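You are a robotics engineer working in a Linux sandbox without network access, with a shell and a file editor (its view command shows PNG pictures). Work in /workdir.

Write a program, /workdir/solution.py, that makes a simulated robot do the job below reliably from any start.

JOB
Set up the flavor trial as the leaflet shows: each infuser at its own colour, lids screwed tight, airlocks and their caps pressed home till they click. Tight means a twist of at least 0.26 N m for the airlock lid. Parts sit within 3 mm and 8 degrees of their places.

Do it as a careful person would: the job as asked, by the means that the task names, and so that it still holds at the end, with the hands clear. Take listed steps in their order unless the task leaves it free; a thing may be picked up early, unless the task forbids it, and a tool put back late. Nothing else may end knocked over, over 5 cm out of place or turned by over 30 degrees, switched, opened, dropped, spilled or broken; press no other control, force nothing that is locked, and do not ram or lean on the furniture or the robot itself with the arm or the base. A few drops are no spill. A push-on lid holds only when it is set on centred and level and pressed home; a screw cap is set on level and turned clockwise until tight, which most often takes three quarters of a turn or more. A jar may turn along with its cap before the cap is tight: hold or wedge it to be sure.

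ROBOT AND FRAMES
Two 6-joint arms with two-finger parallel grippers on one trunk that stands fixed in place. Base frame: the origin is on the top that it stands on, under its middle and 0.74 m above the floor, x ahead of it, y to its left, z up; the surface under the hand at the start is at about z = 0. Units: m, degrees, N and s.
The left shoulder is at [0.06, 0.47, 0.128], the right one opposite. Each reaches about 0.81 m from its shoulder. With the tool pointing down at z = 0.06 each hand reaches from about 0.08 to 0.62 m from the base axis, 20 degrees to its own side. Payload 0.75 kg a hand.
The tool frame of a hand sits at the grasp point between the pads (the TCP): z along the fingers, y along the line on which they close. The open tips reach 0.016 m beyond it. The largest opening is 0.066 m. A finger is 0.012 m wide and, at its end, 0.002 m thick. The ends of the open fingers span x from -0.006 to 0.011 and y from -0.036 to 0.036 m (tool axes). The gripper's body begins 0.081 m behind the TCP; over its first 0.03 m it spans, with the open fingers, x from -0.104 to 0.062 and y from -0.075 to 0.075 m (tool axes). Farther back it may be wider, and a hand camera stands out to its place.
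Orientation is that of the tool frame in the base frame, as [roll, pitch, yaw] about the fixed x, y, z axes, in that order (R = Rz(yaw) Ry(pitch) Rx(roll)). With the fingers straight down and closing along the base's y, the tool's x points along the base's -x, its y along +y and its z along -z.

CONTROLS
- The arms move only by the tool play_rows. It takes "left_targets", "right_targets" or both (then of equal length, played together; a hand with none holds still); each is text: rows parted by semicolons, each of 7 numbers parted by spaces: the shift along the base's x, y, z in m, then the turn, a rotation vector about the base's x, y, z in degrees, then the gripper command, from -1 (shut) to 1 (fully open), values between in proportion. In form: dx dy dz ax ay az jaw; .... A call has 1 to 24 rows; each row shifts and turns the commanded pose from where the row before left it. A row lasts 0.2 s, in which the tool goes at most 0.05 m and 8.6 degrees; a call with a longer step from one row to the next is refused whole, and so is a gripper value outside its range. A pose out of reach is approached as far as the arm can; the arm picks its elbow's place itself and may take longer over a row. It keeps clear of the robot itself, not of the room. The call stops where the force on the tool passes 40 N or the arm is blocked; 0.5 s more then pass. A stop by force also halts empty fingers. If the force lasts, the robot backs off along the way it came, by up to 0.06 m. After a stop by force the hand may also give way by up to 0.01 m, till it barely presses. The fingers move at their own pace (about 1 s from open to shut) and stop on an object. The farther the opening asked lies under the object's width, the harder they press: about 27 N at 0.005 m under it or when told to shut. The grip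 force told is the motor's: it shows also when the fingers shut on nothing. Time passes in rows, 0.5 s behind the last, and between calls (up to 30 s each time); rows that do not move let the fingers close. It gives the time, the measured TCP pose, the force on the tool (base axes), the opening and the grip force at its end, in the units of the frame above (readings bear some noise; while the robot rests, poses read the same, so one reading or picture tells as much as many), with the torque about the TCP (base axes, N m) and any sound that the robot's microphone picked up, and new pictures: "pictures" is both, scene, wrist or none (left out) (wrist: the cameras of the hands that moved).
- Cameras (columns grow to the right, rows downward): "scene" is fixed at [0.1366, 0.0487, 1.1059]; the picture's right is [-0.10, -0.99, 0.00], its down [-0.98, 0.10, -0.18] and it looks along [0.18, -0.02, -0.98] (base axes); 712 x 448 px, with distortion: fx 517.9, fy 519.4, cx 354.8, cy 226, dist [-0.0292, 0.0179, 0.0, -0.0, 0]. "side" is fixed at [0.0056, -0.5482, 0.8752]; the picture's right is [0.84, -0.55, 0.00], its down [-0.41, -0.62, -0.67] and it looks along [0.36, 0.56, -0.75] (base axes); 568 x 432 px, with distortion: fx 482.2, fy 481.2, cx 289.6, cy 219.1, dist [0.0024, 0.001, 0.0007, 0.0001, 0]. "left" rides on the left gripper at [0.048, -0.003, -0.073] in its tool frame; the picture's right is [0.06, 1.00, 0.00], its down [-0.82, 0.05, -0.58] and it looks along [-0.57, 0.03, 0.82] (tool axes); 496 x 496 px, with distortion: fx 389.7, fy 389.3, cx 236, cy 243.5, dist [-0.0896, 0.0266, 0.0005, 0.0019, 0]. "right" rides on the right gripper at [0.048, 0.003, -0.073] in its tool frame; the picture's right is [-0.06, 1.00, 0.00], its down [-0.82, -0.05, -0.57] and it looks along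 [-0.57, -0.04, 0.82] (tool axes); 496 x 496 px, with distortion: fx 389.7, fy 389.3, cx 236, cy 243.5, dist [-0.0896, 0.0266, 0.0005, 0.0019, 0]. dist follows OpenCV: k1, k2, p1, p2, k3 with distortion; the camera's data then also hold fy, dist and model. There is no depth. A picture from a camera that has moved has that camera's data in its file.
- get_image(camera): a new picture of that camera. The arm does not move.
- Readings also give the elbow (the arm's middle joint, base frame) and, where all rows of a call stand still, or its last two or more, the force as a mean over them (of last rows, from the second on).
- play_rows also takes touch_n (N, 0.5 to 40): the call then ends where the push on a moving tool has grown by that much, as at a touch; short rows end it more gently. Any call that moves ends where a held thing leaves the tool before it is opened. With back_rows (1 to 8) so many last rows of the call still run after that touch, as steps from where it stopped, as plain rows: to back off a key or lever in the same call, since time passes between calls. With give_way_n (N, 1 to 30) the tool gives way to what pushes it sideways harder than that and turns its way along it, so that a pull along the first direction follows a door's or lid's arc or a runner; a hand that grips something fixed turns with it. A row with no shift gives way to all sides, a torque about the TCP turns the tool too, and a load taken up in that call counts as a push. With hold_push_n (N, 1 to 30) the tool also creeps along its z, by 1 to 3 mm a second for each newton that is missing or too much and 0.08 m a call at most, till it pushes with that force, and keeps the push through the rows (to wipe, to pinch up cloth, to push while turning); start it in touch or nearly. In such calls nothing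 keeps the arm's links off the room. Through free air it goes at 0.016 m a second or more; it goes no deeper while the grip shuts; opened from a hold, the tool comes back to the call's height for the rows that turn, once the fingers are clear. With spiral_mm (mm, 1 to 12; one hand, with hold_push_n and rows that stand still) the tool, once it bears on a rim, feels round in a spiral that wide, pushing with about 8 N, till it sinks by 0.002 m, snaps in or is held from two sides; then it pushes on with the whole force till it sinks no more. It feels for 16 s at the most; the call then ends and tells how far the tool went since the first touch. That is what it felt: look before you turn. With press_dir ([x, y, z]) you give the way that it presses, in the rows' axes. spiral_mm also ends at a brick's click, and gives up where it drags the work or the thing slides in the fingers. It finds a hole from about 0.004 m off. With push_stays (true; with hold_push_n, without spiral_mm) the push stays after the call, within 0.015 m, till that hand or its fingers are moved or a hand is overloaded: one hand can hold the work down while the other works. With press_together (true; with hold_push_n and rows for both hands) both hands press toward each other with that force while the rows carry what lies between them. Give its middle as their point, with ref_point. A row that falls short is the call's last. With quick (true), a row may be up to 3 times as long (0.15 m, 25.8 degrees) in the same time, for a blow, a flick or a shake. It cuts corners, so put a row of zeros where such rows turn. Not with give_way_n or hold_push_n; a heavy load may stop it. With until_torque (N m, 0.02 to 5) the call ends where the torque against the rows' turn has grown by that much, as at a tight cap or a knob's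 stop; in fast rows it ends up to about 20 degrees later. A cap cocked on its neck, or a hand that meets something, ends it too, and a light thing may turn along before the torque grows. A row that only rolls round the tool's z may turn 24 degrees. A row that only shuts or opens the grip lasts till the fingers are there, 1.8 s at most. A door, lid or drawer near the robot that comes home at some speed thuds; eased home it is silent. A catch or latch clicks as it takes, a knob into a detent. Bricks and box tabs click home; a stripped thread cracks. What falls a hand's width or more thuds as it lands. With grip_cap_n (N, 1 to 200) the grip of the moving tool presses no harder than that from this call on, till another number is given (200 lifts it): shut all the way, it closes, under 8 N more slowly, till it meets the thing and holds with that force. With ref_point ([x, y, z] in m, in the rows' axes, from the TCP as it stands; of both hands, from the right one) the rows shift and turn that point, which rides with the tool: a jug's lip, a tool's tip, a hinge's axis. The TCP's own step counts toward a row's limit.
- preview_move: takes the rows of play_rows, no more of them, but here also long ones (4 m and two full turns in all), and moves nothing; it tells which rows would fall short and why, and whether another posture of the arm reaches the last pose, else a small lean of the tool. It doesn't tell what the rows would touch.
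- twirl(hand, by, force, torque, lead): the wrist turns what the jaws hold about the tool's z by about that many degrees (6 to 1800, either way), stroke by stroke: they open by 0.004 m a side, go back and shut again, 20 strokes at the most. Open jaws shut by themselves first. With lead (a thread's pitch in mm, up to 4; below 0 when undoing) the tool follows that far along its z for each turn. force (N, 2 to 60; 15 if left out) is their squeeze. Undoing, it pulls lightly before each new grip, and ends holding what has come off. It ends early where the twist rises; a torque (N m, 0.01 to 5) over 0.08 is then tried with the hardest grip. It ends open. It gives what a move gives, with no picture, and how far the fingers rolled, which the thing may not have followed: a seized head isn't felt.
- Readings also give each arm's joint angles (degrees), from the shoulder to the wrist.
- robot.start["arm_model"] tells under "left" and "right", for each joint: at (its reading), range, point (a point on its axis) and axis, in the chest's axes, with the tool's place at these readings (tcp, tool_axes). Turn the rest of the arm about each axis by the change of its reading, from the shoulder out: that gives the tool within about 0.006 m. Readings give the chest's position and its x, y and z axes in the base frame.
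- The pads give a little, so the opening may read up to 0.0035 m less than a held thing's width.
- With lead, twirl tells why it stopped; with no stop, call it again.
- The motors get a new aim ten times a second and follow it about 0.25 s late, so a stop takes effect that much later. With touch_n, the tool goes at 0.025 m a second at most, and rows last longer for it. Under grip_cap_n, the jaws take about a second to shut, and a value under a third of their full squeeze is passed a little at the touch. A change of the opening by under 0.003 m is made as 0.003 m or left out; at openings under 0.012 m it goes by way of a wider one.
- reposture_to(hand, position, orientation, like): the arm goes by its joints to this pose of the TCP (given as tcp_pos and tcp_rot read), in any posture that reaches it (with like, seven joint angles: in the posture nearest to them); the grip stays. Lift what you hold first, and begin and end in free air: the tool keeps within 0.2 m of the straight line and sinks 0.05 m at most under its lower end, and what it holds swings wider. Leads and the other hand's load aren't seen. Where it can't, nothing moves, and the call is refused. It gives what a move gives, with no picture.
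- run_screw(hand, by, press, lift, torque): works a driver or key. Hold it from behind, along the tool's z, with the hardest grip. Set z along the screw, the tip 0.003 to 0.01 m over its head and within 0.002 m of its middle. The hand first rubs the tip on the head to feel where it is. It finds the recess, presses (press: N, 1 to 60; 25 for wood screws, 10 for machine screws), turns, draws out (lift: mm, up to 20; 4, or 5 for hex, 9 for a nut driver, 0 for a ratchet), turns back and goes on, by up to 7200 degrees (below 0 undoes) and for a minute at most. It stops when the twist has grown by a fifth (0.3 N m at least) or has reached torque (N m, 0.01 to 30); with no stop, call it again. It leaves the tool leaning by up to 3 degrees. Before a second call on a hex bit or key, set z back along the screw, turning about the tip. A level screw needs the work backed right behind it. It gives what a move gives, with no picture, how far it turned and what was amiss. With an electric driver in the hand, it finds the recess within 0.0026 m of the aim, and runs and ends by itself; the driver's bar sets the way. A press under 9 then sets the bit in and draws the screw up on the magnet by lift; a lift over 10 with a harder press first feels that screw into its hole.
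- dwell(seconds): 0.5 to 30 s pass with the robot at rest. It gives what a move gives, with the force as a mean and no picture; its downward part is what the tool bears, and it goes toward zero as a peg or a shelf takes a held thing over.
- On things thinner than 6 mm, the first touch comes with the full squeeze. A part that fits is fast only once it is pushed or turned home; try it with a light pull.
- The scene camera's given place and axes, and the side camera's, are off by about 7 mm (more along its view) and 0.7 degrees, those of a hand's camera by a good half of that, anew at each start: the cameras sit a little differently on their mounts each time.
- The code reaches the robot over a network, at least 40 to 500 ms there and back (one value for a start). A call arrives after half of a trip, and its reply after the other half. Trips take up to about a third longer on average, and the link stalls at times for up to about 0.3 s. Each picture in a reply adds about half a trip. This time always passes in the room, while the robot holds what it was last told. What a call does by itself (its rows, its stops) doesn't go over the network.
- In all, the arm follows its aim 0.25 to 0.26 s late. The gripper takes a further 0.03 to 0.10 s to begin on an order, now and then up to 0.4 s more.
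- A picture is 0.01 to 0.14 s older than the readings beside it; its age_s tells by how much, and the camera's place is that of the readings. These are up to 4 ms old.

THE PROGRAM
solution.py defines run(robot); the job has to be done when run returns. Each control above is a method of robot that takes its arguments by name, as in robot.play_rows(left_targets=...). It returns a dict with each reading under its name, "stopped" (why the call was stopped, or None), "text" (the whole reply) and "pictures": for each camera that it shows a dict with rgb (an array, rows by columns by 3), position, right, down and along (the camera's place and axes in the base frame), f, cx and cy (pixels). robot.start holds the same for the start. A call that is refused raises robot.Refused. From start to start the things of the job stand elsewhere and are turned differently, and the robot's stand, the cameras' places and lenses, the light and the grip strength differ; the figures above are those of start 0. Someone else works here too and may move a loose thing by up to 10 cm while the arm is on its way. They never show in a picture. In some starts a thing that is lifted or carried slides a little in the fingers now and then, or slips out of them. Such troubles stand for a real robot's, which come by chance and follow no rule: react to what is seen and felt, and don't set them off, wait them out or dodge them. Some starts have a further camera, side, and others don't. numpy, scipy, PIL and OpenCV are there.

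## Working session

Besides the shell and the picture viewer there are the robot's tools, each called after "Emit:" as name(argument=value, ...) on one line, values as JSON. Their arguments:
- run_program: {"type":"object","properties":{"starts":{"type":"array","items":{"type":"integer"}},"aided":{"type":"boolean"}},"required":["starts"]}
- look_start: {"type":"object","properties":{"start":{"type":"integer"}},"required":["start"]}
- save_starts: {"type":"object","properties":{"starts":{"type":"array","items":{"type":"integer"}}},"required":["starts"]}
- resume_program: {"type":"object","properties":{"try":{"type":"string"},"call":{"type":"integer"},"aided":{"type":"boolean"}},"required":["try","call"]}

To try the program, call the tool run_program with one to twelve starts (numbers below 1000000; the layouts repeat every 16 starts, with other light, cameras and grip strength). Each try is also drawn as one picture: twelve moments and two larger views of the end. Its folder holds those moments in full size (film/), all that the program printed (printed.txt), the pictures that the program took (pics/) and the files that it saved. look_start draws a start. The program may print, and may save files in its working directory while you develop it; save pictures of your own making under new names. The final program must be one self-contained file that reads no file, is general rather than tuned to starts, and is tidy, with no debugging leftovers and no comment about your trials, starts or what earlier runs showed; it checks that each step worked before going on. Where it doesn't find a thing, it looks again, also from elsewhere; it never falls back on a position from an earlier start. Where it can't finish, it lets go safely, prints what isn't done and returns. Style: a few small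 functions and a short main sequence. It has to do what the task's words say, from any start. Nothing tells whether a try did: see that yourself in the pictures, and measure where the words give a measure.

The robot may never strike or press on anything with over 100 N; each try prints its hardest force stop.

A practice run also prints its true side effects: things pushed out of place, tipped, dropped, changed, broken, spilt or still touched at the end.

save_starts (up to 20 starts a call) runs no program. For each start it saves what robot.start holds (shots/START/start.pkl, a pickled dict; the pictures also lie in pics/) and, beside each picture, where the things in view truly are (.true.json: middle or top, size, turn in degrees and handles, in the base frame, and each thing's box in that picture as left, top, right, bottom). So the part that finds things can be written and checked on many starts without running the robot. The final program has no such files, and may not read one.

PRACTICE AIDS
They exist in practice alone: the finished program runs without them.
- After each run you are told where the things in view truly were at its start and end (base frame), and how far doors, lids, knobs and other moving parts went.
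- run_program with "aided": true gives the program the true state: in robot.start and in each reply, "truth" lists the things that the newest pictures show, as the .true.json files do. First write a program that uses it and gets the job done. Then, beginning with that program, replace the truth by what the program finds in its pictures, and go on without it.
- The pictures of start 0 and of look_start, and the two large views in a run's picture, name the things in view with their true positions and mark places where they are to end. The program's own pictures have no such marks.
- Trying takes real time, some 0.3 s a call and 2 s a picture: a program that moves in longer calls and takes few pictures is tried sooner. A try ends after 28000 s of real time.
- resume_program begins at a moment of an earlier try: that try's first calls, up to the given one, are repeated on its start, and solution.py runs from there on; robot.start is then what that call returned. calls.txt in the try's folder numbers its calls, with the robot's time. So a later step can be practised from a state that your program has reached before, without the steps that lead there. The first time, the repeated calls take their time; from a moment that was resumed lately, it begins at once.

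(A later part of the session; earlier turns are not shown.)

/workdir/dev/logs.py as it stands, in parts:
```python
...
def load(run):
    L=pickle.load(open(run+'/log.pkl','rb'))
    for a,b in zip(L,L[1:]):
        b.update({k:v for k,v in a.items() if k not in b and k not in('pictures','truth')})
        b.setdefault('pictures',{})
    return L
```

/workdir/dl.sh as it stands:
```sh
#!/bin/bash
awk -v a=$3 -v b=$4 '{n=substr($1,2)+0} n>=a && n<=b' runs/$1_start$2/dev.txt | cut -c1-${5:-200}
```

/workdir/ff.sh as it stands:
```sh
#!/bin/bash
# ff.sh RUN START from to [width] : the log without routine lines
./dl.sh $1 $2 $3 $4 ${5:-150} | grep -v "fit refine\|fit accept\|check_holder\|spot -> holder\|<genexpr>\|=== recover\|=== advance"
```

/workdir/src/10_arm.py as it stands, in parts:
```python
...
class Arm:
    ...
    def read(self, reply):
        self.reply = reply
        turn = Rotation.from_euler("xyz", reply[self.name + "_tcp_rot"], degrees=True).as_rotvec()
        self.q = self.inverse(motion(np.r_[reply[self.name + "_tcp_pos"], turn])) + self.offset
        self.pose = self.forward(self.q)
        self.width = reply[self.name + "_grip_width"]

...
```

Emit:
run_program(starts=[305,240,241,242,243,244,245,246,247,248,249,250], aided=true)

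```text
start 305: the program ran to its end; ended at 1537 s after 990 calls; force stops 0; side effects: none; picture: runs/060_start305/film.png
truly, at the start (base frame, m): jar holder middle [0.315, -0.015, 0.017], turned -86.0 degrees; trial jar middle [0.149, 0.249, 0.048], turned -17.0 degrees; ginger infuser middle [0.465, 0.281, 0.024], turned -133.0 degrees; airlock bell middle [0.337, -0.379, 0.019], turned -133.0 degrees; trial jar middle [0.286, 0.253, 0.048], turned 98.0 degrees; berry infuser middle [0.188, 0.358, 0.024], turned -174.0 degrees; airlock bell middle [0.279, -0.304, 0.019], turned -22.0 degrees; trial jar middle [0.384, 0.24, 0.048], turned -78.0 degrees; mint infuser middle [0.287, 0.351, 0.024], turned -90.0 degrees; airlock bell middle [0.45, -0.264, 0.019], turned -107.0 degrees; stick thermometer middle [0.405, -0.1, 0.067], turned -90.0 degrees; airlock lid middle [0.178, -0.232, 0.011], turned 15.0 degrees; airlock body middle [0.476, 0.148, 0.018], turned -61.0 degrees; airlock cap middle [0.112, 0.1, 0.006], turned 139.0 degrees; airlock lid middle [0.305, -0.238, 0.011], turned -90.0 degrees; airlock body middle [0.488, -0.069, 0.018], turned -17.0 degrees
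truly, at the end (base frame, m): jar holder middle [0.314, -0.016, 0.017], turned -86.0 degrees; trial jar middle [0.316, 0.008, 0.056], turned -116.0 degrees; ginger infuser middle [0.31, 0.103, 0.083], turned 136.0 degrees; airlock bell middle [0.322, -0.087, 0.154], turned -130.0 degrees; trial jar middle [0.31, 0.102, 0.056], turned 2.0 degrees; berry infuser middle [0.316, 0.007, 0.082], turned 174.0 degrees; airlock bell middle [0.317, 0.008, 0.154], turned 125.0 degrees; trial jar middle [0.323, -0.088, 0.056], turned 3.0 degrees; mint infuser middle [0.323, -0.088, 0.083], turned -59.0 degrees; airlock bell middle [0.309, 0.1, 0.154], turned 65.0 degrees; stick thermometer middle [0.327, -0.154, 0.072], turned -90.0 degrees; airlock lid middle [0.316, 0.008, 0.103], turned -152.0 degrees; airlock body middle [0.31, 0.102, 0.136], turned -150.0 degrees; airlock cap middle [0.31, 0.102, 0.173], turned 135.0 degrees; airlock lid middle [0.323, -0.088, 0.103], turned -3.0 degrees; airlock body middle [0.316, 0.008, 0.136], turned 172.0 degrees
The flavor trial is set up.

start 240: the program ran to its end; ended at 2122 s after 1206 calls; force stops 0; side effects: none; picture: runs/060_start240/film.png
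truly, at the start (base frame, m): jar holder middle [0.33, 0.04, 0.017], turned -90.0 degrees; trial jar middle [0.13, 0.026, 0.048], turned -160.0 degrees; ginger infuser middle [0.456, 0.291, 0.024], turned 6.0 degrees; airlock bell middle [0.479, -0.149, 0.019], turned 88.0 degrees; trial jar middle [0.384, 0.421, 0.048], turned -169.0 degrees; berry infuser middle [0.279, 0.444, 0.024], turned 23.0 degrees; airlock bell middle [0.524, -0.013, 0.019], turned 76.0 degrees; trial jar middle [0.489, 0.406, 0.048], turned -41.0 degrees; mint infuser middle [0.343, 0.323, 0.024], turned -74.0 degrees; airlock bell middle [0.092, -0.085, 0.019], turned 157.0 degrees; stick thermometer middle [0.455, -0.05, 0.067], turned -90.0 degrees; airlock lid middle [0.232, -0.248, 0.011], turned 132.0 degrees; airlock body middle [0.407, 0.162, 0.018], turned -157.0 degrees; airlock cap middle [0.235, 0.197, 0.006], turned 169.0 degrees; airlock lid middle [0.337, -0.193, 0.011], turned -29.0 degrees; airlock body middle [0.484, 0.2, 0.018], turned 142.0 degrees
truly, at the end (base frame, m): jar holder middle [0.328, 0.038, 0.017], turned -91.0 degrees; trial jar middle [0.331, -0.034, 0.056], turned -146.0 degrees; ginger infuser middle [0.333, 0.157, 0.083], turned -119.0 degrees; airlock bell middle [0.329, -0.034, 0.154], turned 83.0 degrees; trial jar middle [0.333, 0.157, 0.056], turned 68.0 degrees; berry infuser middle [0.332, 0.062, 0.083], turned -90.0 degrees; airlock bell middle [0.333, 0.154, 0.154], turned 73.0 degrees; trial jar middle [0.332, 0.061, 0.056], turned -153.0 degrees; mint infuser middle [0.331, -0.034, 0.083], turned -51.0 degrees; airlock bell middle [0.331, 0.063, 0.154], turned -155.0 degrees; stick thermometer middle [0.331, -0.101, 0.072], turned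 -88.0 degrees; airlock lid middle [0.331, -0.034, 0.103], turned -42.0 degrees; airlock body middle [0.332, 0.061, 0.136], turned 179.0 degrees; airlock cap middle [0.333, 0.157, 0.173], turned 169.0 degrees; airlock lid middle [0.332, 0.061, 0.103], turned 83.0 degrees; airlock body middle [0.333, 0.157, 0.136], turned -108.0 degrees
Trying again: the lid did not stay in its place
Trying again: the airlock cap is not where it was
The flavor trial is set up.

start 241: the program ran to its end; ended at 1631 s after 1001 calls; force stops 0; side effects: none; picture: runs/060_start241/film.png
truly, at the start (base frame, m): jar holder middle [0.315, -0.015, 0.017], turned -86.0 degrees; trial jar middle [0.149, 0.249, 0.048], turned -17.0 degrees; ginger infuser middle [0.465, 0.281, 0.024], turned -133.0 degrees; airlock bell middle [0.337, -0.379, 0.019], turned -133.0 degrees; trial jar middle [0.285, 0.253, 0.048], turned 98.0 degrees; berry infuser middle [0.188, 0.359, 0.024], turned -174.0 degrees; airlock bell middle [0.279, -0.304, 0.019], turned -22.0 degrees; trial jar middle [0.384, 0.24, 0.048], turned -78.0 degrees; mint infuser middle [0.286, 0.352, 0.024], turned -90.0 degrees; airlock bell middle [0.45, -0.264, 0.019], turned -107.0 degrees; stick thermometer middle [0.405, -0.1, 0.067], turned -90.0 degrees; airlock lid middle [0.178, -0.232, 0.011], turned 15.0 degrees; airlock body middle [0.476, 0.148, 0.018], turned -61.0 degrees; airlock cap middle [0.112, 0.1, 0.006], turned 139.0 degrees; airlock lid middle [0.305, -0.238, 0.011], turned -90.0 degrees; airlock body middle [0.488, -0.069, 0.018], turned -17.0 degrees
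truly, at the end (base frame, m): jar holder middle [0.314, -0.016, 0.017], turned -86.0 degrees; trial jar middle [0.316, 0.008, 0.056], turned -116.0 degrees; ginger infuser middle [0.311, 0.102, 0.083], turned 138.0 degrees; airlock bell middle [0.32, -0.087, 0.154], turned -134.0 degrees; trial jar middle [0.31, 0.102, 0.056], turned -1.0 degrees; berry infuser middle [0.316, 0.007, 0.083], turned 163.0 degrees; airlock bell middle [0.316, 0.01, 0.154], turned -140.0 degrees; trial jar middle [0.322, -0.088, 0.056], turned -21.0 degrees; mint infuser middle [0.322, -0.087, 0.083], turned -139.0 degrees; airlock bell middle [0.309, 0.101, 0.154], turned 42.0 degrees; stick thermometer middle [0.327, -0.154, 0.072], turned -90.0 degrees; airlock lid middle [0.316, 0.008, 0.103], turned -154.0 degrees; airlock body middle [0.31, 0.102, 0.136], turned -149.0 degrees; airlock cap middle [0.31, 0.102, 0.173], turned 142.0 degrees; airlock lid middle [0.322, -0.088, 0.103], turned -20.0 degrees; airlock body middle [0.316, 0.008, 0.136], turned -173.0 degrees
The flavor trial is set up.

start 242: the program ran to its end; ended at 1631 s after 989 calls; force stops 0; side effects: none; picture: runs/060_start242/film.png
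truly, at the start (base frame, m): jar holder middle [0.33, -0.01, 0.017], turned -90.0 degrees; trial jar middle [0.139, 0.095, 0.048], turned 88.0 degrees; ginger infuser middle [0.517, 0.303, 0.024], turned 111.0 degrees; airlock bell middle [0.404, -0.053, 0.019], turned 117.0 degrees; trial jar middle [0.172, 0.298, 0.048], turned 62.0 degrees; berry infuser middle [0.368, 0.28, 0.024], turned -164.0 degrees; airlock bell middle [0.544, -0.291, 0.019], turned -175.0 degrees; trial jar middle [0.458, 0.216, 0.048], turned 141.0 degrees; mint infuser middle [0.38, 0.382, 0.024], turned 104.0 degrees; airlock bell middle [0.271, -0.35, 0.019], turned -154.0 degrees; stick thermometer middle [0.455, -0.1, 0.067], turned -90.0 degrees; airlock lid middle [0.22, -0.245, 0.011], turned -75.0 degrees; airlock body middle [0.487, -0.188, 0.018], turned 87.0 degrees; airlock cap middle [0.231, -0.014, 0.006], turned -95.0 degrees; airlock lid middle [0.356, -0.23, 0.011], turned -71.0 degrees; airlock body middle [0.275, 0.28, 0.018], turned 93.0 degrees
truly, at the end (base frame, m): jar holder middle [0.329, -0.01, 0.017], turned -91.0 degrees; trial jar middle [0.332, -0.082, 0.056], turned -1.0 degrees; ginger infuser middle [0.334, 0.108, 0.083], turned 9.0 degrees; airlock bell middle [0.333, 0.11, 0.154], turned 109.0 degrees; trial jar middle [0.334, 0.108, 0.056], turned -43.0 degrees; berry infuser middle [0.333, 0.013, 0.083], turned 166.0 degrees; airlock bell middle [0.332, 0.014, 0.154], turned -77.0 degrees; trial jar middle [0.333, 0.013, 0.056], turned 30.0 degrees; mint infuser middle [0.332, -0.083, 0.082], turned 118.0 degrees; airlock bell middle [0.33, -0.082, 0.154], turned -155.0 degrees; stick thermometer middle [0.332, -0.149, 0.072], turned -50.0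 degrees; airlock lid middle [0.333, 0.013, 0.103], turned -12.0 degrees; airlock body middle [0.332, -0.082, 0.136], turned -59.0 degrees; airlock cap middle [0.333, 0.013, 0.173], turned 169.0 degrees; airlock lid middle [0.334, 0.108, 0.103], turned 0.0 degrees; airlock body middle [0.334, 0.108, 0.136], turned 15.0 degrees
Trying again: the airlock cap is not where it was
The flavor trial is set up.

start 243: the program ran to its end; ended at 1438 s after 983 calls; force stops 0; side effects: none; picture: runs/060_start243/film.png
truly, at the start (base frame, m): jar holder middle [0.277, 0.012, 0.017], turned 89.0 degrees; trial jar middle [0.188, 0.253, 0.048], turned -95.0 degrees; ginger infuser middle [0.391, 0.359, 0.024], turned -97.0 degrees; airlock bell middle [0.202, -0.12, 0.019], turned -112.0 degrees; trial jar middle [0.567, 0.199, 0.048], turned 136.0 degrees; berry infuser middle [0.202, 0.359, 0.024], turned 80.0 degrees; airlock bell middle [0.384, -0.335, 0.019], turned -156.0 degrees; trial jar middle [0.387, 0.192, 0.048], turned 56.0 degrees; mint infuser middle [0.293, 0.265, 0.024], turned -116.0 degrees; airlock bell middle [0.503, -0.072, 0.019], turned -129.0 degrees; stick thermometer middle [0.388, -0.083, 0.067], turned -101.0 degrees; airlock lid middle [0.178, -0.302, 0.011], turned 70.0 degrees; airlock body middle [0.477, 0.243, 0.018], turned -176.0 degrees; airlock cap middle [0.124, 0.043, 0.006], turned -60.0 degrees; airlock lid middle [0.285, -0.235, 0.011], turned -41.0 degrees; airlock body middle [0.137, 0.146, 0.018], turned 102.0 degrees
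truly, at the end (base frame, m): jar holder middle [0.276, 0.014, 0.017], turned 88.0 degrees; trial jar middle [0.275, 0.086, 0.056], turned 149.0 degrees; ginger infuser middle [0.269, -0.104, 0.082], turned -83.0 degrees; airlock bell middle [0.27, -0.008, 0.154], turned -112.0 degrees; trial jar middle [0.269, -0.104, 0.056], turned 62.0 degrees; berry infuser middle [0.27, -0.009, 0.083], turned 85.0 degrees; airlock bell middle [0.268, -0.104, 0.154], turned -156.0 degrees; trial jar middle [0.271, -0.009, 0.056], turned -59.0 degrees; mint infuser middle [0.274, 0.085, 0.082], turned 129.0 degrees; airlock bell middle [0.273, 0.087, 0.154], turned -58.0 degrees; stick thermometer middle [0.276, 0.153, 0.072], turned -99.0 degrees; airlock lid middle [0.269, -0.104, 0.103], turned 147.0 degrees; airlock body middle [0.275, 0.086, 0.136], turned -140.0 degrees; airlock cap middle [0.275, 0.086, 0.173], turned -60.0 degrees; airlock lid middle [0.271, -0.009, 0.103], turned 158.0 degrees; airlock body middle [0.271, -0.009, 0.136], turned -172.0 degrees
Trying again: the jar is not where it was
The flavor trial is set up.

start 244: the program ran to its end; ended at 1734 s after 1219 calls; force stops 0; side effects: none; picture: runs/060_start244/film.png
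truly, at the start (base frame, m): jar holder middle [0.361, 0.053, 0.017], turned -85.0 degrees; trial jar middle [0.124, -0.035, 0.048], turned 73.0 degrees; ginger infuser middle [0.538, 0.287, 0.024], turned 89.0 degrees; airlock bell middle [0.209, -0.098, 0.019], turned -151.0 degrees; trial jar middle [0.299, 0.294, 0.048], turned 162.0 degrees; berry infuser middle [0.196, 0.317, 0.024], turned -60.0 degrees; airlock bell middle [0.125, -0.253, 0.019], turned -154.0 degrees; trial jar middle [0.127, 0.122, 0.048], turned 58.0 degrees; mint infuser middle [0.414, 0.287, 0.024], turned 7.0 degrees; airlock bell middle [0.172, -0.164, 0.019], turned 46.0 degrees; stick thermometer middle [0.455, -0.05, 0.067], turned -90.0 degrees; airlock lid middle [0.267, -0.17, 0.011], turned -94.0 degrees; airlock body middle [0.267, 0.414, 0.018], turned -79.0 degrees; airlock cap middle [0.219, 0.128, 0.006], turned 114.0 degrees; airlock lid middle [0.356, -0.209, 0.011], turned -103.0 degrees; airlock body middle [0.534, -0.072, 0.018], turned 155.0 degrees
truly, at the end (base frame, m): jar holder middle [0.36, 0.053, 0.017], turned -85.0 degrees; trial jar middle [0.369, -0.018, 0.056], turned 90.0 degrees; ginger infuser middle [0.353, 0.169, 0.083], turned -6.0 degrees; airlock bell middle [0.352, 0.171, 0.154], turned -145.0 degrees; trial jar middle [0.353, 0.17, 0.056], turned 68.0 degrees; berry infuser middle [0.361, 0.076, 0.083], turned -153.0 degrees; airlock bell middle [0.368, -0.017, 0.154], turned -33.0 degrees; trial jar middle [0.361, 0.076, 0.056], turned -27.0 degrees; mint infuser middle [0.369, -0.019, 0.083], turned 49.0 degrees; airlock bell middle [0.361, 0.075, 0.154], turned 128.0 degrees; stick thermometer middle [0.376, -0.085, 0.072], turned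 -91.0 degrees; airlock lid middle [0.353, 0.17, 0.103], turned -113.0 degrees; airlock body middle [0.353, 0.17, 0.136], turned 25.0 degrees; airlock cap middle [0.353, 0.17, 0.173], turned 116.0 degrees; airlock lid middle [0.369, -0.018, 0.103], turned -12.0 degrees; airlock body middle [0.369, -0.018, 0.136], turned 129.0 degrees
Trying again: the airlock body does not go in
The flavor trial is set up.

start 245: the program ran to its end; ended at 1424 s after 965 calls; force stops 0; side effects: none; picture: runs/060_start245/film.png
truly, at the start (base frame, m): jar holder middle [0.325, 0.024, 0.017], turned -95.0 degrees; trial jar middle [0.281, 0.271, 0.048], turned 16.0 degrees; ginger infuser middle [0.51, 0.406, 0.024], turned -179.0 degrees; airlock bell middle [0.582, -0.334, 0.019], turned 178.0 degrees; trial jar middle [0.064, 0.26, 0.048], turned -54.0 degrees; berry infuser middle [0.175, 0.33, 0.024], turned -79.0 degrees; airlock bell middle [0.29, -0.35, 0.019], turned -145.0 degrees; trial jar middle [0.172, 0.245, 0.048], turned -88.0 degrees; mint infuser middle [0.49, 0.281, 0.024], turned 171.0 degrees; airlock bell middle [0.44, -0.107, 0.019], turned -106.0 degrees; stick thermometer middle [0.42, -0.047, 0.067], turned -94.0 degrees; airlock lid middle [0.281, -0.204, 0.011], turned -94.0 degrees; airlock body middle [0.512, 0.01, 0.018], turned 40.0 degrees; airlock cap middle [0.221, 0.11, 0.006], turned 168.0 degrees; airlock lid middle [0.365, -0.192, 0.011], turned -86.0 degrees; airlock body middle [0.533, 0.186, 0.018], turned -136.0 degrees
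truly, at the end (base frame, m): jar holder middle [0.324, 0.023, 0.017], turned -95.0 degrees; trial jar middle [0.32, -0.049, 0.056], turned 55.0 degrees; ginger infuser middle [0.339, 0.14, 0.083], turned 90.0 degrees; airlock bell middle [0.327, 0.046, 0.154], turned -123.0 degrees; trial jar middle [0.329, 0.046, 0.056], turned -161.0 degrees; berry infuser middle [0.329, 0.046, 0.082], turned -117.0 degrees; airlock bell middle [0.319, -0.05, 0.154], turned 122.0 degrees; trial jar middle [0.338, 0.141, 0.056], turned 170.0 degrees; mint infuser middle [0.32, -0.049, 0.082], turned 143.0 degrees; airlock bell middle [0.338, 0.139, 0.154], turned -168.0 degrees; stick thermometer middle [0.314, -0.116, 0.072], turned -153.0 degrees; airlock lid middle [0.329, 0.046, 0.103], turned -28.0 degrees; airlock body middle [0.329, 0.046, 0.136], turned -67.0 degrees; airlock cap middle [0.338, 0.141, 0.173], turned 171.0 degrees; airlock lid middle [0.338, 0.141, 0.103], turned -94.0 degrees; airlock body middle [0.338, 0.141, 0.136], turned -146.0 degrees
Trying again: the jar is not where it was
The flavor trial is set up.

start 246: the program ran to its end; ended at 1521 s after 1046 calls; force stops 0; side effects: none; picture: runs/060_start246/film.png
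truly, at the start (base frame, m): jar holder middle [0.37, 0.013, 0.017], turned -90.0 degrees; trial jar middle [0.127, 0.222, 0.048], turned 154.0 degrees; ginger infuser middle [0.495, 0.329, 0.024], turned 55.0 degrees; airlock bell middle [0.28, -0.12, 0.019], turned -124.0 degrees; trial jar middle [0.264, 0.468, 0.048], turned 89.0 degrees; berry infuser middle [0.234, 0.286, 0.024], turned -51.0 degrees; airlock bell middle [0.452, -0.275, 0.019], turned -162.0 degrees; trial jar middle [0.502, 0.214, 0.048], turned -93.0 degrees; mint infuser middle [0.392, 0.299, 0.024], turned -39.0 degrees; airlock bell middle [0.4, -0.247, 0.019], turned 143.0 degrees; stick thermometer middle [0.473, -0.073, 0.067], turned -97.0 degrees; airlock lid middle [0.171, -0.154, 0.011], turned -153.0 degrees; airlock body middle [0.315, 0.238, 0.018], turned -6.0 degrees; airlock cap middle [0.258, 0.155, 0.006], turned -83.0 degrees; airlock lid middle [0.276, -0.238, 0.011], turned -179.0 degrees; airlock body middle [0.49, -0.206, 0.018], turned -63.0 degrees
truly, at the end (base frame, m): jar holder middle [0.37, 0.012, 0.017], turned -91.0 degrees; trial jar middle [0.373, 0.035, 0.056], turned 48.0 degrees; ginger infuser middle [0.374, 0.13, 0.083], turned -35.0 degrees; airlock bell middle [0.373, 0.129, 0.154], turned -40.0 degrees; trial jar middle [0.375, 0.13, 0.056], turned -4.0 degrees; berry infuser middle [0.374, 0.035, 0.083], turned -40.0 degrees; airlock bell middle [0.37, -0.061, 0.154], turned 10.0 degrees; trial jar middle [0.372, -0.06, 0.056], turned 138.0 degrees; mint infuser middle [0.372, -0.06, 0.083], turned 3.0 degrees; airlock bell middle [0.375, 0.037, 0.154], turned -32.0 degrees; stick thermometer middle [0.372, -0.127, 0.072], turned -96.0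 degrees; airlock lid middle [0.373, 0.035, 0.103], turned -89.0 degrees; airlock body middle [0.375, 0.13, 0.136], turned 29.0 degrees; airlock cap middle [0.375, 0.13, 0.173], turned -83.0 degrees; airlock lid middle [0.372, -0.06, 0.103], turned -92.0 degrees; airlock body middle [0.372, -0.06, 0.136], turned -155.0 degrees
Trying again: the hand has met something
Trying again: the airlock body is not where it was
The flavor trial is set up.

start 247: the program ran to its end; ended at 1565 s after 1115 calls; force stops 0; side effects: none; picture: runs/060_start247/film.png
truly, at the start (base frame, m): jar holder middle [0.335, 0.007, 0.017], turned -90.0 degrees; trial jar middle [0.076, 0.213, 0.048], turned -156.0 degrees; ginger infuser middle [0.483, 0.378, 0.024], turned 29.0 degrees; airlock bell middle [0.465, -0.34, 0.019], turned -33.0 degrees; trial jar middle [0.227, 0.419, 0.048], turned 15.0 degrees; berry infuser middle [0.138, 0.306, 0.024], turned -101.0 degrees; airlock bell middle [0.412, -0.284, 0.019], turned -67.0 degrees; trial jar middle [0.48, 0.157, 0.048], turned -66.0 degrees; mint infuser middle [0.267, 0.33, 0.024], turned 93.0 degrees; airlock bell middle [0.154, -0.116, 0.019], turned -102.0 degrees; stick thermometer middle [0.473, -0.106, 0.067], turned -89.0 degrees; airlock lid middle [0.204, -0.222, 0.011], turned -111.0 degrees; airlock body middle [0.418, -0.028, 0.026], turned 25.0 degrees; airlock cap middle [0.238, 0.262, 0.006], turned 163.0 degrees; airlock lid middle [0.34, -0.24, 0.011], turned 48.0 degrees; airlock body middle [0.367, 0.278, 0.018], turned -144.0 degrees
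truly, at the end (base frame, m): jar holder middle [0.333, 0.006, 0.017], turned -90.0 degrees; trial jar middle [0.337, 0.029, 0.056], turned 92.0 degrees; ginger infuser middle [0.337, 0.124, 0.083], turned -76.0 degrees; airlock bell middle [0.335, -0.063, 0.154], turned -26.0 degrees; trial jar middle [0.337, 0.124, 0.056], turned -97.0 degrees; berry infuser middle [0.337, 0.029, 0.083], turned 6.0 degrees; airlock bell middle [0.335, 0.03, 0.154], turned 114.0 degrees; trial jar middle [0.336, -0.065, 0.056], turned -157.0 degrees; mint infuser middle [0.335, -0.065, 0.082], turned 146.0 degrees; airlock bell middle [0.337, 0.123, 0.154], turned -103.0 degrees; stick thermometer middle [0.336, -0.132, 0.072], turned -48.0 degrees; airlock lid middle [0.337, 0.029, 0.103], turned -50.0 degrees; airlock body middle [0.336, -0.065, 0.136], turned -29.0 degrees; airlock cap middle [0.337, 0.124, 0.173], turned 164.0 degrees; airlock lid middle [0.336, -0.065, 0.103], turned 133.0 degrees; airlock body middle [0.337, 0.029, 0.136], turned 94.0 degrees
The flavor trial is set up.

start 248: the program ran to its end; ended at 1501 s after 998 calls; force stops 0; side effects: none; picture: runs/060_start248/film.png
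truly, at the start (base frame, m): jar holder middle [0.32, 0.016, 0.017], turned -91.0 degrees; trial jar middle [0.36, 0.405, 0.048], turned -80.0 degrees; ginger infuser middle [0.504, 0.378, 0.024], turned -116.0 degrees; airlock bell middle [0.115, -0.104, 0.019], turned 174.0 degrees; trial jar middle [0.596, 0.239, 0.048], turned -110.0 degrees; berry infuser middle [0.269, 0.269, 0.024], turned 80.0 degrees; airlock bell middle [0.465, -0.159, 0.019], turned 108.0 degrees; trial jar middle [0.113, 0.28, 0.048], turned -108.0 degrees; mint infuser middle [0.391, 0.295, 0.024], turned 65.0 degrees; airlock bell middle [0.518, 0.095, 0.019], turned 99.0 degrees; stick thermometer middle [0.45, -0.062, 0.067], turned -77.0 degrees; airlock lid middle [0.201, -0.196, 0.011], turned -3.0 degrees; airlock body middle [0.511, 0.162, 0.018], turned 24.0 degrees; airlock cap middle [0.1, 0.064, 0.006], turned 164.0 degrees; airlock lid middle [0.286, -0.258, 0.011], turned -90.0 degrees; airlock body middle [0.48, 0.221, 0.018], turned 66.0 degrees
truly, at the end (base frame, m): jar holder middle [0.318, 0.015, 0.017], turned -91.0 degrees; trial jar middle [0.325, 0.133, 0.056], turned -157.0 degrees; ginger infuser middle [0.325, 0.133, 0.083], turned 166.0 degrees; airlock bell middle [0.326, 0.133, 0.154], turned 173.0 degrees; trial jar middle [0.321, -0.057, 0.056], turned 119.0 degrees; berry infuser middle [0.323, 0.037, 0.083], turned -11.0 degrees; airlock bell middle [0.319, -0.056, 0.154], turned -46.0 degrees; trial jar middle [0.323, 0.037, 0.056], turned 145.0 degrees; airlock bell middle [0.322, 0.038, 0.154], turned 104.0 degrees; stick thermometer middle [0.319, -0.124, 0.072], turned -56.0 degrees; airlock lid middle [0.325, 0.133, 0.103], turned -146.0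 degrees; airlock body middle [0.321, -0.057, 0.136], turned 134.0 degrees; airlock cap middle [0.323, 0.037, 0.173], turned 161.0 degrees; airlock lid middle [0.323, 0.037, 0.103], turned -19.0 degrees; airlock body middle [0.325, 0.133, 0.136], turned 75.0 degrees; airlock cap middle [0.325, 0.133, 0.173], turned -34.0 degrees
Trying again: the airlock bell is not where it was
The flavor trial is set up.

start 249: the program ran to its end; ended at 1607 s after 1058 calls; force stops 0; side effects: none; picture: runs/060_start249/film.png
truly, at the start (base frame, m): jar holder middle [0.28, -0.01, 0.017], turned -90.0 degrees; trial jar middle [0.162, 0.219, 0.048], turned 166.0 degrees; ginger infuser middle [0.389, 0.414, 0.024], turned 64.0 degrees; airlock bell middle [0.481, -0.311, 0.019], turned 141.0 degrees; trial jar middle [0.063, 0.223, 0.048], turned 109.0 degrees; berry infuser middle [0.268, 0.331, 0.024], turned -98.0 degrees; airlock bell middle [0.337, -0.347, 0.019], turned 121.0 degrees; trial jar middle [0.431, 0.211, 0.048], turned 179.0 degrees; mint infuser middle [0.349, 0.229, 0.024], turned 45.0 degrees; airlock bell middle [0.359, -0.193, 0.019], turned -38.0 degrees; stick thermometer middle [0.373, -0.094, 0.067], turned -86.0 degrees; airlock lid middle [0.106, -0.272, 0.011], turned -106.0 degrees; airlock body middle [0.461, -0.225, 0.018], turned 63.0 degrees; airlock cap middle [0.128, 0.129, 0.006], turned 86.0 degrees; airlock lid middle [0.36, -0.275, 0.011], turned -111.0 degrees; airlock body middle [0.252, 0.201, 0.018], turned 166.0 degrees
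truly, at the end (base frame, m): jar holder middle [0.279, -0.011, 0.017], turned -91.0 degrees; trial jar middle [0.283, 0.011, 0.056], turned 58.0 degrees; ginger infuser middle [0.284, 0.107, 0.083], turned -41.0 degrees; airlock bell middle [0.281, 0.012, 0.154], turned 31.0 degrees; trial jar middle [0.284, 0.107, 0.056], turned 2.0 degrees; berry infuser middle [0.283, 0.012, 0.083], turned 157.0 degrees; airlock bell middle [0.281, -0.082, 0.154], turned 125.0 degrees; trial jar middle [0.281, -0.083, 0.056], turned -154.0 degrees; mint infuser middle [0.282, -0.083, 0.082], turned 48.0 degrees; airlock bell middle [0.283, 0.107, 0.154], turned -143.0 degrees; stick thermometer middle [0.281, -0.15, 0.072], turned -86.0 degrees; airlock lid middle [0.283, 0.011, 0.103], turned 64.0 degrees; airlock body middle [0.283, 0.011, 0.136], turned -155.0 degrees; airlock cap middle [0.284, 0.107, 0.173], turned 89.0 degrees; airlock lid middle [0.281, -0.083, 0.103], turned -31.0 degrees; airlock body middle [0.284, 0.107, 0.136], turned 11.0 degrees
The flavor trial is set up.

start 250: the program ran to its end; ended at 1653 s after 1198 calls; force stops 0; side effects: none; picture: runs/060_start250/film.png
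truly, at the start (base frame, m): jar holder middle [0.359, 0.054, 0.017], turned -95.0 degrees; trial jar middle [0.138, 0.222, 0.048], turned -179.0 degrees; ginger infuser middle [0.496, 0.319, 0.024], turned -126.0 degrees; airlock bell middle [0.059, -0.136, 0.019], turned 97.0 degrees; trial jar middle [0.583, 0.243, 0.048], turned -53.0 degrees; berry infuser middle [0.242, 0.306, 0.024], turned -81.0 degrees; airlock bell middle [0.148, -0.295, 0.019], turned -78.0 degrees; trial jar middle [0.395, 0.336, 0.048], turned -30.0 degrees; mint infuser middle [0.343, 0.461, 0.024], turned -98.0 degrees; airlock bell middle [0.354, -0.302, 0.019], turned -6.0 degrees; stick thermometer middle [0.48, -0.018, 0.067], turned -89.0 degrees; airlock lid middle [0.252, -0.219, 0.011], turned 149.0 degrees; airlock body middle [0.521, -0.109, 0.018], turned 176.0 degrees; airlock cap middle [0.147, 0.072, 0.006], turned 10.0 degrees; airlock lid middle [0.344, -0.208, 0.011], turned -99.0 degrees; airlock body middle [0.431, -0.18, 0.018], turned 166.0 degrees
truly, at the end (base frame, m): jar holder middle [0.357, 0.052, 0.017], turned -95.0 degrees; trial jar middle [0.355, -0.02, 0.056], turned 44.0 degrees; ginger infuser middle [0.372, 0.168, 0.083], turned 133.0 degrees; airlock bell middle [0.371, 0.167, 0.154], turned 98.0 degrees; trial jar middle [0.363, 0.074, 0.056], turned -152.0 degrees; berry infuser middle [0.364, 0.074, 0.083], turned -172.0 degrees; airlock bell middle [0.363, 0.074, 0.154], turned 167.0 degrees; trial jar middle [0.373, 0.168, 0.056], turned -127.0 degrees; mint infuser middle [0.355, -0.019, 0.082], turned -168.0 degrees; airlock bell middle [0.353, -0.02, 0.154], turned 156.0 degrees; stick thermometer middle [0.348, -0.087, 0.072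], turned -91.0 degrees; airlock lid middle [0.355, -0.02, 0.103], turned -124.0 degrees; airlock body middle [0.363, 0.074, 0.136], turned 171.0 degrees; airlock cap middle [0.363, 0.074, 0.173], turned 159.0 degrees; airlock lid middle [0.363, 0.074, 0.103], turned 39.0 degrees; airlock body middle [0.355, -0.02, 0.136], turned 146.0 degrees
The flavor trial is set up.
```

```bash
cd /workdir && grep "MISHAP" runs/060_start*/dev.txt | cut -c1-140
```

```text
runs/060_start240/dev.txt:[685] !!! MISHAP the lid did not stay in its place
runs/060_start240/dev.txt:[1030] !!! MISHAP the airlock cap is not where it was
runs/060_start242/dev.txt:[858] !!! MISHAP the airlock cap is not where it was
runs/060_start243/dev.txt:[117] !!! MISHAP the jar is not where it was
runs/060_start244/dev.txt:[810] !!! MISHAP the airlock body does not go in
runs/060_start245/dev.txt:[111] !!! MISHAP the jar is not where it was
runs/060_start246/dev.txt:[307] !!! MISHAP the hand has met something
runs/060_start246/dev.txt:[630] !!! MISHAP the airlock body is not where it was
runs/060_start248/dev.txt:[774] !!! MISHAP the airlock bell is not where it was
```

```bash
cd /workdir && tail -22 runs/060_start240/dev.txt | cut -c1-200; sed -n 120,145p dev/log.py; ls runs/060_start240
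```

```text
[1167]    press 8 [-2.1  0.2 -0.2] F [-4.5 -9.6  4.3] Mz 0.11 w 12.2 g 1
[1168]    HEARD ['heard: snap']
[1168]    press 13 [-1.4  0.7 -0.8] F [ 0.5 -1.3 15.8] Mz 0.07 w 12.2 g 0
[1170]    press 13 [-1.   1.  22.7] F [ -6.4 -13.2  -5.8] Mz -0.06 w 12.2 g 0
[1170] === advance thermometer t 2056
[1170] pick_up thermometer right slot 3 tilt 16 head 40 open 30 cost 1.6 turn True at [455.2 -50.2  67.4]
[1173]   fit examine thermometer 0.47/1.00 moved [0.  1.8 0.3] tilt 0.5 | err [0.3 1.5 0.6] tilt 0
[1173]   fit refine rack 0.68/0.48 moved [-2.  -4.2  0.4] tilt 0.1
[1179]   fit examine thermometer 0.48/1.00 moved [ 2.2  1.  -0.2] tilt 0.2 | err [2.5 2.5 0.4] tilt 0
[1179]   fit examine thermometer 0.40/1.00 moved [ 1.   1.  -1.1] tilt 179.8 | err [ 3.5  3.5 -0.7] tilt 0
[1179]   fit refine rack 0.63/0.50 moved [2.1 0.4 0.3] tilt 0.1
[1180] reach_in -> [ 2.7  3.6 -2.4] F [1.4 1.8 3.4] Mz 0.04 w 30.2 g 0
[1181] pick_up -> thermometer right slot 3 tilt 16 head 40 open 30 cost 0.9 turn True at [457.5 -47.5  67.4] F [-4.3 -2.5  3.3] Mz -0.09 w 12.8 g 17 grasp off [ 0.5  0.  12.8]
[1184]   fit see_held thermometer 0.48/0.65 moved [-1.  -0.1  1.4] tilt 2.7 | err [ 0.4 -0.8  1.4] tilt 3
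[1184]   fit see_held thermometer 0.48/0.65 moved [-1.1 -0.2  1.4] tilt 2.7 | err [ 0.4 -0.9  1.5] tilt 3
[1184]   fit see_place holder 0.67/0.30 moved [ 0.3 -1.2  0.8] tilt 0.0 | err [-0.3 -0.2  0.8] tilt 0
[1198] lower -> None s(-0.9,-0.3,-1.5) s(-0.7,1.2,1.7) s(-1.5,1.3,1.6) 36(-1.5,0.8,1.3|3) 32(-1.6,1.1,0.2|4) 28(-1.3,0.2,-1.7|1) 25(-1.3,0.6,1.2|3) 21(-1.6,0.9,1.3|3) 18(-1.4,0.8,1.4|4) 14(-1.5,0.4,0.
[1199]   fit see_held thermometer 0.40/0.63 moved [0.2 0.4 0.1] tilt 1.3 | err [ 0.6 -1.   1.3] tilt 1
[1199]   fit see_held thermometer 0.40/0.63 moved [0.2 0.4 0.1] tilt 1.3 | err [ 0.6 -1.   1.3] tilt 1
[1203]   fit check_seat thermometer 0.46/1.00 moved [ 0.6  0.6 -0.7] tilt 0.3 | err [1.9 0.1 0. ] tilt 0
[1203]   fit check_seat thermometer 0.47/1.00 moved [ 4.   4.  -4.6] tilt 4.5 | err [5.2 3.4 0.1] tilt 0
[1206] END t 2122 real 2621 cpu 113 mem 438
    if bench.robot.start.get('t', 0) < 1 : return _prepare(bench)
    _D.resumed = 1
    run_dir, _D.n = _CFG['resume']; st = _pk.load(open('/workdir/runs/%s/st/%d.pkl' % (run_dir, _D.n), 'rb'))
    for a, d in zip(bench.arms, st['arms']): vars(a).update(d, robot=bench.robot)
    vars(bench).update(st['bench'], robot=bench.robot); bench.clutter = bench.clutter.astype(np.float32)
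    p, c, o = bench.bare; bench.bare = View(dict(p, rgb=cv2.imdecode(p['rgb'], 1)), c); bench.bare.open = cv2.imdecode(o, 0)
    for t, d in zip([bench.holder, bench.rack, *bench.parts], st['things']): vars(t).update(d)
advance, locate, clear_away, free_hands, prepare = map(_step, (advance, locate, clear_away, free_hands, prepare))
_init = Arm.__init__
def _init2(s, robot, name):
    if robot.start.get('t', 0) >= 1 or 'arm_model' not in robot.start:
        class R: start = _pk.load(open('/workdir/shots/0/start.pkl', 'rb'))
        _init(s, R, name); s.robot = robot
    else: _init(s, robot, name)
Arm.__init__ = _init2
_run = run
def run(robot):
    t0 = _time.time()
    try: _run(Recorder(robot))
    except KeyboardInterrupt: pass
    except Exception: say(_tb.format_exc()); print(_tb.format_exc()[-900:])
    finally:
        _pk.dump(_D.fits, open('fits.pkl', 'wb')); say('END t %.0f real %.0f cpu %.0f mem %.0f' % (_D.t, _time.time() - t0, _time.process_time(), __import__('resource').getrusage(0).ru_maxrss / 1e3))
calls.log
calls.txt
dev.txt
film
film.png
fits.pkl
ov
pics
printed.txt
solution.py
st
```

```bash
cd /workdir && cat > dev/t92.py <<'E'
import glob,pickle,sys,numpy as np
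np.set_printoptions(suppress=True,precision=1,linewidth=200)
F=pickle.load(open('runs/060_start240/fits.pkl','rb'))
print([f['truth'] for f in F if f['kind']=='airlock bell' and f['who']=='check_seat'][:2])
R=[]
for d in sorted(glob.glob('runs/05[5-7]_*')+glob.glob('runs/060_*')):
    F=pickle.load(open(d+'/fits.pkl','rb'))
    for f in F:
        t=f['truth']
        if f['kind']=='airlock bell' and f['who']=='check_seat' and t and t['centre'][2]>.14: R.append((t['tilt'],t['centre'][2]))
R=np.array(R); print(len(R),np.percentile(R[:,0],[0,25,50,75,90,99,100]),np.percentile(R[:,1]*1000,[0,50,100]))
E
timeout 300 python3 dev/t92.py; ls runs/060_start240/pics | tail -5; grep -h "let_go\|travel\|park" runs/060_start240/calls.log | grep "bel" | tail -12 | cut -c1-220
```

```text
[{'name': 'airlock bell', 'centre': [0.333, 0.062, 0.154], 'size': [0.021, 0.021, 0.037], 'yaw': -156.0, 'tilt': 0, 'foot_top_z': [0.135, 0.172]}, {'name': 'airlock bell', 'centre': [0.333, 0.062, 0.154], 'size': [0.021, 0.021, 0.037], 'yaw': -156.0, 'tilt': 0, 'foot_top_z': [0.135, 0.172]}]
282 [0. 0. 0. 0. 0. 0. 0.] [154. 154. 154.]
979_left.png
983_left.json
983_left.png
999_left.json
999_left.png
1093 l travel<put_in [334.3 111.7 236.6] F [-8.1  9.9 -6.2] w 41.2 cap[340, 117, 225]/0/169 bel[333, 155, 154]/0/73 bel[331, 63, 154]/0/-155
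1094 l travel<put_in [335.5 110.1 222.9] F [ 0.7 -1.1  3.1] w 41.2 cap[341, 116, 211]/0/169 bel[333, 155, 154]/0/73 bel[331, 63, 154]/0/-155
1105 l relax<let_go [327.7 151.6 186.9] F [-1.3  2.5 -0.5] w 41.2 cap[333, 157, 175]/2/169 bel[333, 155, 154]/0/73 bod[333, 157, 136]/0/-108
1106 l grip<let_go [328.  150.9 186.9] F [ 3.3 -2.9  4. ] w 58.0 cap[333, 157, 174]/0/169 bel[333, 155, 154]/0/73 bod[333, 157, 136]/0/-108
1107 l let_go<put_in [325.  151.8 236.3] F [-1.1  2.3 -5.5] w 58.0 cap[333, 157, 174]/0/169 bel[333, 155, 154]/0/73 bod[333, 157, 136]/0/-108
1109 l travel<stand_over [334.5 152.3 232.1] F [-7.1  8.1 -5. ] w 49.9 cap[333, 157, 174]/0/169 bel[333, 155, 154]/0/73 bod[333, 157, 136]/0/-108
1110 l travel<stand_over [330.8 147.1 219.3] F [ 8.4 -9.8  2.7] w 49.9 cap[333, 157, 174]/0/169 bel[333, 155, 154]/0/73 bod[333, 157, 136]/0/-108
1153 r relax<let_go [327.3 -39.8 181.9] F [4.2 5.6 1.2] w 40.6 bel[329, -34, 154]/0/83 lid[331, -34, 103]/0/-42 inf[331, -34, 83]/0/-51
1154 r grip<let_go [328.  -38.7 181.5] F [ 5.9 10.   3.4] w 57.7 bel[329, -34, 154]/0/83 lid[331, -34, 103]/0/-42 inf[331, -34, 83]/0/-51
1155 r let_go<put_in [315.5 -40.7 234.2] F [-1.8 -5.3 -5.5] w 57.7 bel[329, -34, 154]/0/83 lid[331, -34, 103]/0/-42 inf[331, -34, 83]/0/-51
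1157 r travel<stand_over [325.  -41.  234.5] F [ -8.4 -14.2  -7.4] w 50.5 bel[329, -34, 154]/0/83 lid[331, -34, 103]/0/-42 inf[331, -34, 83]/0/-51
1158 r travel<stand_over [326.5 -39.  217.2] F [ 7.6 13.8  5.3] w 50.5 bel[329, -34, 154]/0/83 lid[331, -34, 103]/0/-42 inf[331, -34, 83]/0/-51
```

```bash
cd /workdir && cat > dev/t93.py <<'E'
import glob,re,numpy as np,collections
R=[]
for d in sorted(glob.glob('runs/05[0-7]_*')+glob.glob('runs/060_*')):
    last={}
    try: L=open(d+'/calls.log').read().splitlines()
    except: continue
    for l in L:
        if 'press_home' not in l and 'stand_over' not in l: continue
        b=[tuple(map(int,m)) for m in re.findall(r'bel\[(-?\d+), (-?\d+), 154\]',l)]; o=[tuple(map(int,m)) for m in re.findall(r'(?:bod|cap)\[(-?\d+), (-?\d+), (?:136|173)\]/0',l)]
        for p in b:
            for q in o:
                if np.hypot(p[0]-q[0],p[1]-q[1])<8: last[round(q[1]/40)]=(p[0]-q[0],p[1]-q[1])
    R+=last.values()
R=np.array(R); r=np.hypot(*R.T); print(len(R),sorted(collections.Counter(r.round(1).tolist()).items()))
rng=np.random.default_rng(0)
for lim in (1.8,2.0,2.2,2.4):
    a=rng.uniform(0,6.28,100000); c=rng.uniform(0,1,(100000,2)); s=np.hypot(*(np.round(c+lim*np.c_[np.cos(a),np.sin(a)])-np.round(c)).T)
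    print(lim,{k:round(v/1000,1) for k,v in sorted(collections.Counter(s.round(1).tolist()).items())})
E
timeout 300 python3 dev/t93.py
```

```text
184 [(0.0, 12), (1.0, 32), (1.4, 45), (2.0, 37), (2.2, 52), (2.8, 2), (3.0, 4)]
1.8 {1.0: 9.1, 1.4: 26.4, 2.0: 27.3, 2.2: 36.0, 2.8: 1.3}
2.0 {1.0: 1.4, 1.4: 15.3, 2.0: 31.1, 2.2: 48.4, 2.8: 3.8}
2.2 {1.0: 0.0, 1.4: 5.8, 2.0: 24.9, 2.2: 53.8, 2.8: 8.2, 3.0: 4.7, 3.2: 2.5}
2.4 {1.4: 1.6, 2.0: 17.0, 2.2: 47.5, 2.8: 14.2, 3.0: 9.9, 3.2: 9.6, 3.6: 0.2}
```

```bash
cd /workdir && ./ff.sh 060 240 650 725 200; echo; echo -------; ./ff.sh 060 246 285 335 200
```

```text
[652] lower -> None s(4.1,0.8,5.8) s(-0.9,-0.8,-2.5) s(-0.2,-0.7,-3.3) s(1.5,1.0,-1.0) 108(-0.5,0.2,-3.3|2) 104(-0.2,0.7,0.8|4) 101(-0.1,1.4,3.8|6) 97(-0.2,1.8,6.5|6)
[653]   fit see_held lid 0.55/0.82 moved [-0.3  0.4  0. ] tilt 2.5
[655]   fit see_held lid 0.57/0.82 moved [-0.2  0.5  0. ] tilt 5.0
[664] lower -> None s(-1.9,-1.2,-0.7) s(1.2,0.8,4.9) s(-0.4,2.0,4.6) s(1.7,0.2,2.8) 108(1.4,0.6,2.1|3) 104(1.0,-0.3,1.6|3) 101(1.1,-0.1,5.0|5) 97(1.1,0.4,8.5|6)
[665]   fit see_held lid 0.59/0.82 moved [-0.4  0.2  0. ] tilt 0.4
[667]   fit see_held lid 0.64/0.82 moved [-0.4  0.1  0. ] tilt 1.4
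[676] lower -> None s(4.3,-2.1,3.6) s(-1.9,1.7,4.2) s(-1.6,-0.7,-1.9) s(-0.2,-1.3,-1.2) 108(-0.7,-0.8,0.8|3) 104(-0.2,-0.1,1.4|4) 101(-0.0,0.8,3.6|5) 97(-0.2,0.7,4.9|3)
[677]   fit see_held lid 0.58/0.82 moved [-0.4  0.2 -0. ] tilt 0.7
[681]   fit come_off_lid lid 0.09/0.92 moved [ 3.7 -2.5 -5.9] tilt 1.7
[683]   fit come_off_lid lid 0.11/0.92 moved [-3.  -0.4 -3.7] tilt 4.7
[685]   fit check_seat lid 0.20/0.96 moved [-0.3  2.2 -5.2] tilt 1.8
[685]   fit check_seat lid 0.19/1.00 moved [5.8 5.1 0.7] tilt 16.0
[685] !!! MISHAP the lid did not stay in its place
[692] spot -> lid 0.95 [204.  74.]
[692] spot -> lid 0.59 [221.4  53.8] fallen
[696]   fit inspect lid 0.74/1.00 moved [0. 0. 0.] tilt 0.0
[696] pick_up lid left slot 0 tilt 0 head -70 open 66 cost 0.1 turn True at [203.8  72.9  11.2]
[699]   fit examine lid 0.66/1.00 moved [-0.3  0.8  0. ] tilt 0.1
[703]   fit examine lid 0.64/1.00 moved [ 1.1  0.3 -0.5] tilt 0.1
[703]   fit examine lid 0.44/1.00 moved [ 0.  -0.  -4.9] tilt 180.0
[704] reach_in -> [ 0.2 -1.8 -2.2] F [ 0.1 -1.8  3.5] Mz 0.04 w 66.1 g 0
[705] pick_up -> lid left slot 0 tilt 0 head -70 open 66 cost 0.1 turn True at [204.6  74.   10.7] F [-0.4 -2.   4.2] Mz 0.06 w 54.8 g 18 grasp off [0.6 0.  8.1]
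[708]   fit see_held lid 0.61/0.89 moved [-0.2  0.3  0.3] tilt 0.2
[708]   fit see_place holder 0.68/0.28 moved [-1.5 -2.1  0.1] tilt 0.0 | err [-0.3 -1.2  0.1] tilt 0
[708]   fit see_place infuser 0.72/0.81 moved [0.2 0.9 0.4] tilt 0.2 | err [-1.5  0.1  0.5] tilt 0
[718] lower -> None s(2.1,1.6,-0.7) s(0.6,-0.4,2.2) s(0.2,2.0,-1.3) s(-0.3,-0.3,1.8) 108(-0.1,-0.9,1.1|4) 104(0.2,-1.2,0.8|6) 101(0.5,-1.4,2.0|8) 97(0.2,-1.3,2.5|9) 94(0.1,-1.1,3.7|12)
[719]   fit see_held lid 0.59/0.88 moved [ 0.1 -0.2  0.5] tilt 2.0
[723]   fit come_off_lid lid 0.60/0.94 moved [0.4 0.8 0.3] tilt 0.8
[725]   fit check_seat lid 0.68/1.00 moved [-0.6  0.3  2.1] tilt 0.4
[725]   fit check_seat lid 0.68/1.00 moved [-0.6  0.3  1.2] tilt 0.6
[725] screw_down lid slot 0

-------
[291] lower -> None s(0.1,0.4,3.7) s(-0.3,0.1,0.3) 108(-0.9,-0.3,-0.7|4) 104(-1.3,-0.0,-1.0|4) 101(-1.1,-0.7,-0.2|4) 97(-1.1,-1.1,1.6|8) 94(-0.9,-3.1,5.0|11)
[292]   fit see_held lid 0.83/0.88 moved [-0.3  0.4  0.4] tilt 0.9 | err [-2.2  2.5  1.3] tilt 1
[296]   fit come_off_lid lid 0.82/0.94 moved [-0.2  1.3  1.1] tilt 0.3 | err [-1.7  2.8  0.6] tilt 0
[298]   fit check_seat lid 0.85/1.00 moved [-1.6 -0.4  4.4] tilt 0.4 | err [-1.9  3.1  1.2] tilt 0
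[298]   fit check_seat lid 0.86/1.00 moved [-1.6 -0.4  3.4] tilt 0.2 | err [-2.   3.1  1.3] tilt 0
[298] screw_down lid slot 1
[301]   fit check_seat lid 0.79/1.00 moved [-1.5 -0.2  4.2] tilt 0.3 | err [-1.9  1.8  1.2] tilt 0
[301]   fit check_seat lid 0.80/1.00 moved [-1.5 -0.2  3.2] tilt 0.5 | err [-2.   1.8  1.2] tilt 0
[307] !!! MISHAP the hand has met something
[313] screw_down lid slot 1
[317]   fit check_seat lid 0.78/1.00 moved [-1.5  0.2  4.7] tilt 0.5 | err [-1.9  2.2  1.7] tilt 0
[317]   fit check_seat lid 0.78/1.00 moved [-1.5  0.2  3.7] tilt 0.5 | err [-2.   2.2  1.7] tilt 0
[321] reach_in -> [-0.4  0.6  0.9] F [ 3.2 -3.3  3.4] Mz -0.05 w 65.9 g 0
[323] twist -> 0.18 lean 0.0 q6 -95 off [1.  0.3] z 113.2 F [-5.2  8.6  5.4] Mz 0.18 w 54.6 g 18 | lid [373, 36, 108]/0 rel 350 jar 153 holder [370, 13] -90
[324] twist -> 0.12 lean 0.0 q6 -34 off [ 0.9 -0.7] z 112.7 F [ 1.  -1.4  7.4] Mz 0.12 w 54.6 g 18 | lid [373, 37, 108]/1 rel 289 jar 153 holder [370, 13] -90
[325] twist -> 0.16 lean 0.0 q6 28 off [-0.1 -0.6] z 112.0 F [-0.7  0.9  7.6] Mz 0.16 w 54.6 g 18 | lid [374, 39, 108]/2 rel 229 jar 152 holder [370, 13] -90
[326] twist -> 0.12 lean 0.0 q6 88 off [-0.5 -1.5] z 111.0 F [-0.1 -0.1  6.7] Mz 0.12 w 54.6 g 18 | lid [375, 37, 107]/1 rel 169 jar 151 holder [370, 13] -90
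[327] twist -> 0.14 lean 0.0 q6 149 off [-1.9 -0.7] z 110.0 F [-4.7  6.9  6.7] Mz 0.14 w 54.6 g 18 | lid [374, 35, 106]/0 rel 109 jar 150 holder [370, 13] -90
[331]   fit come_off_lid lid 0.65/0.95 moved [1.6 0.2 4. ] tilt 0.4 | err [-2.9  1.3  1.1] tilt 0
```

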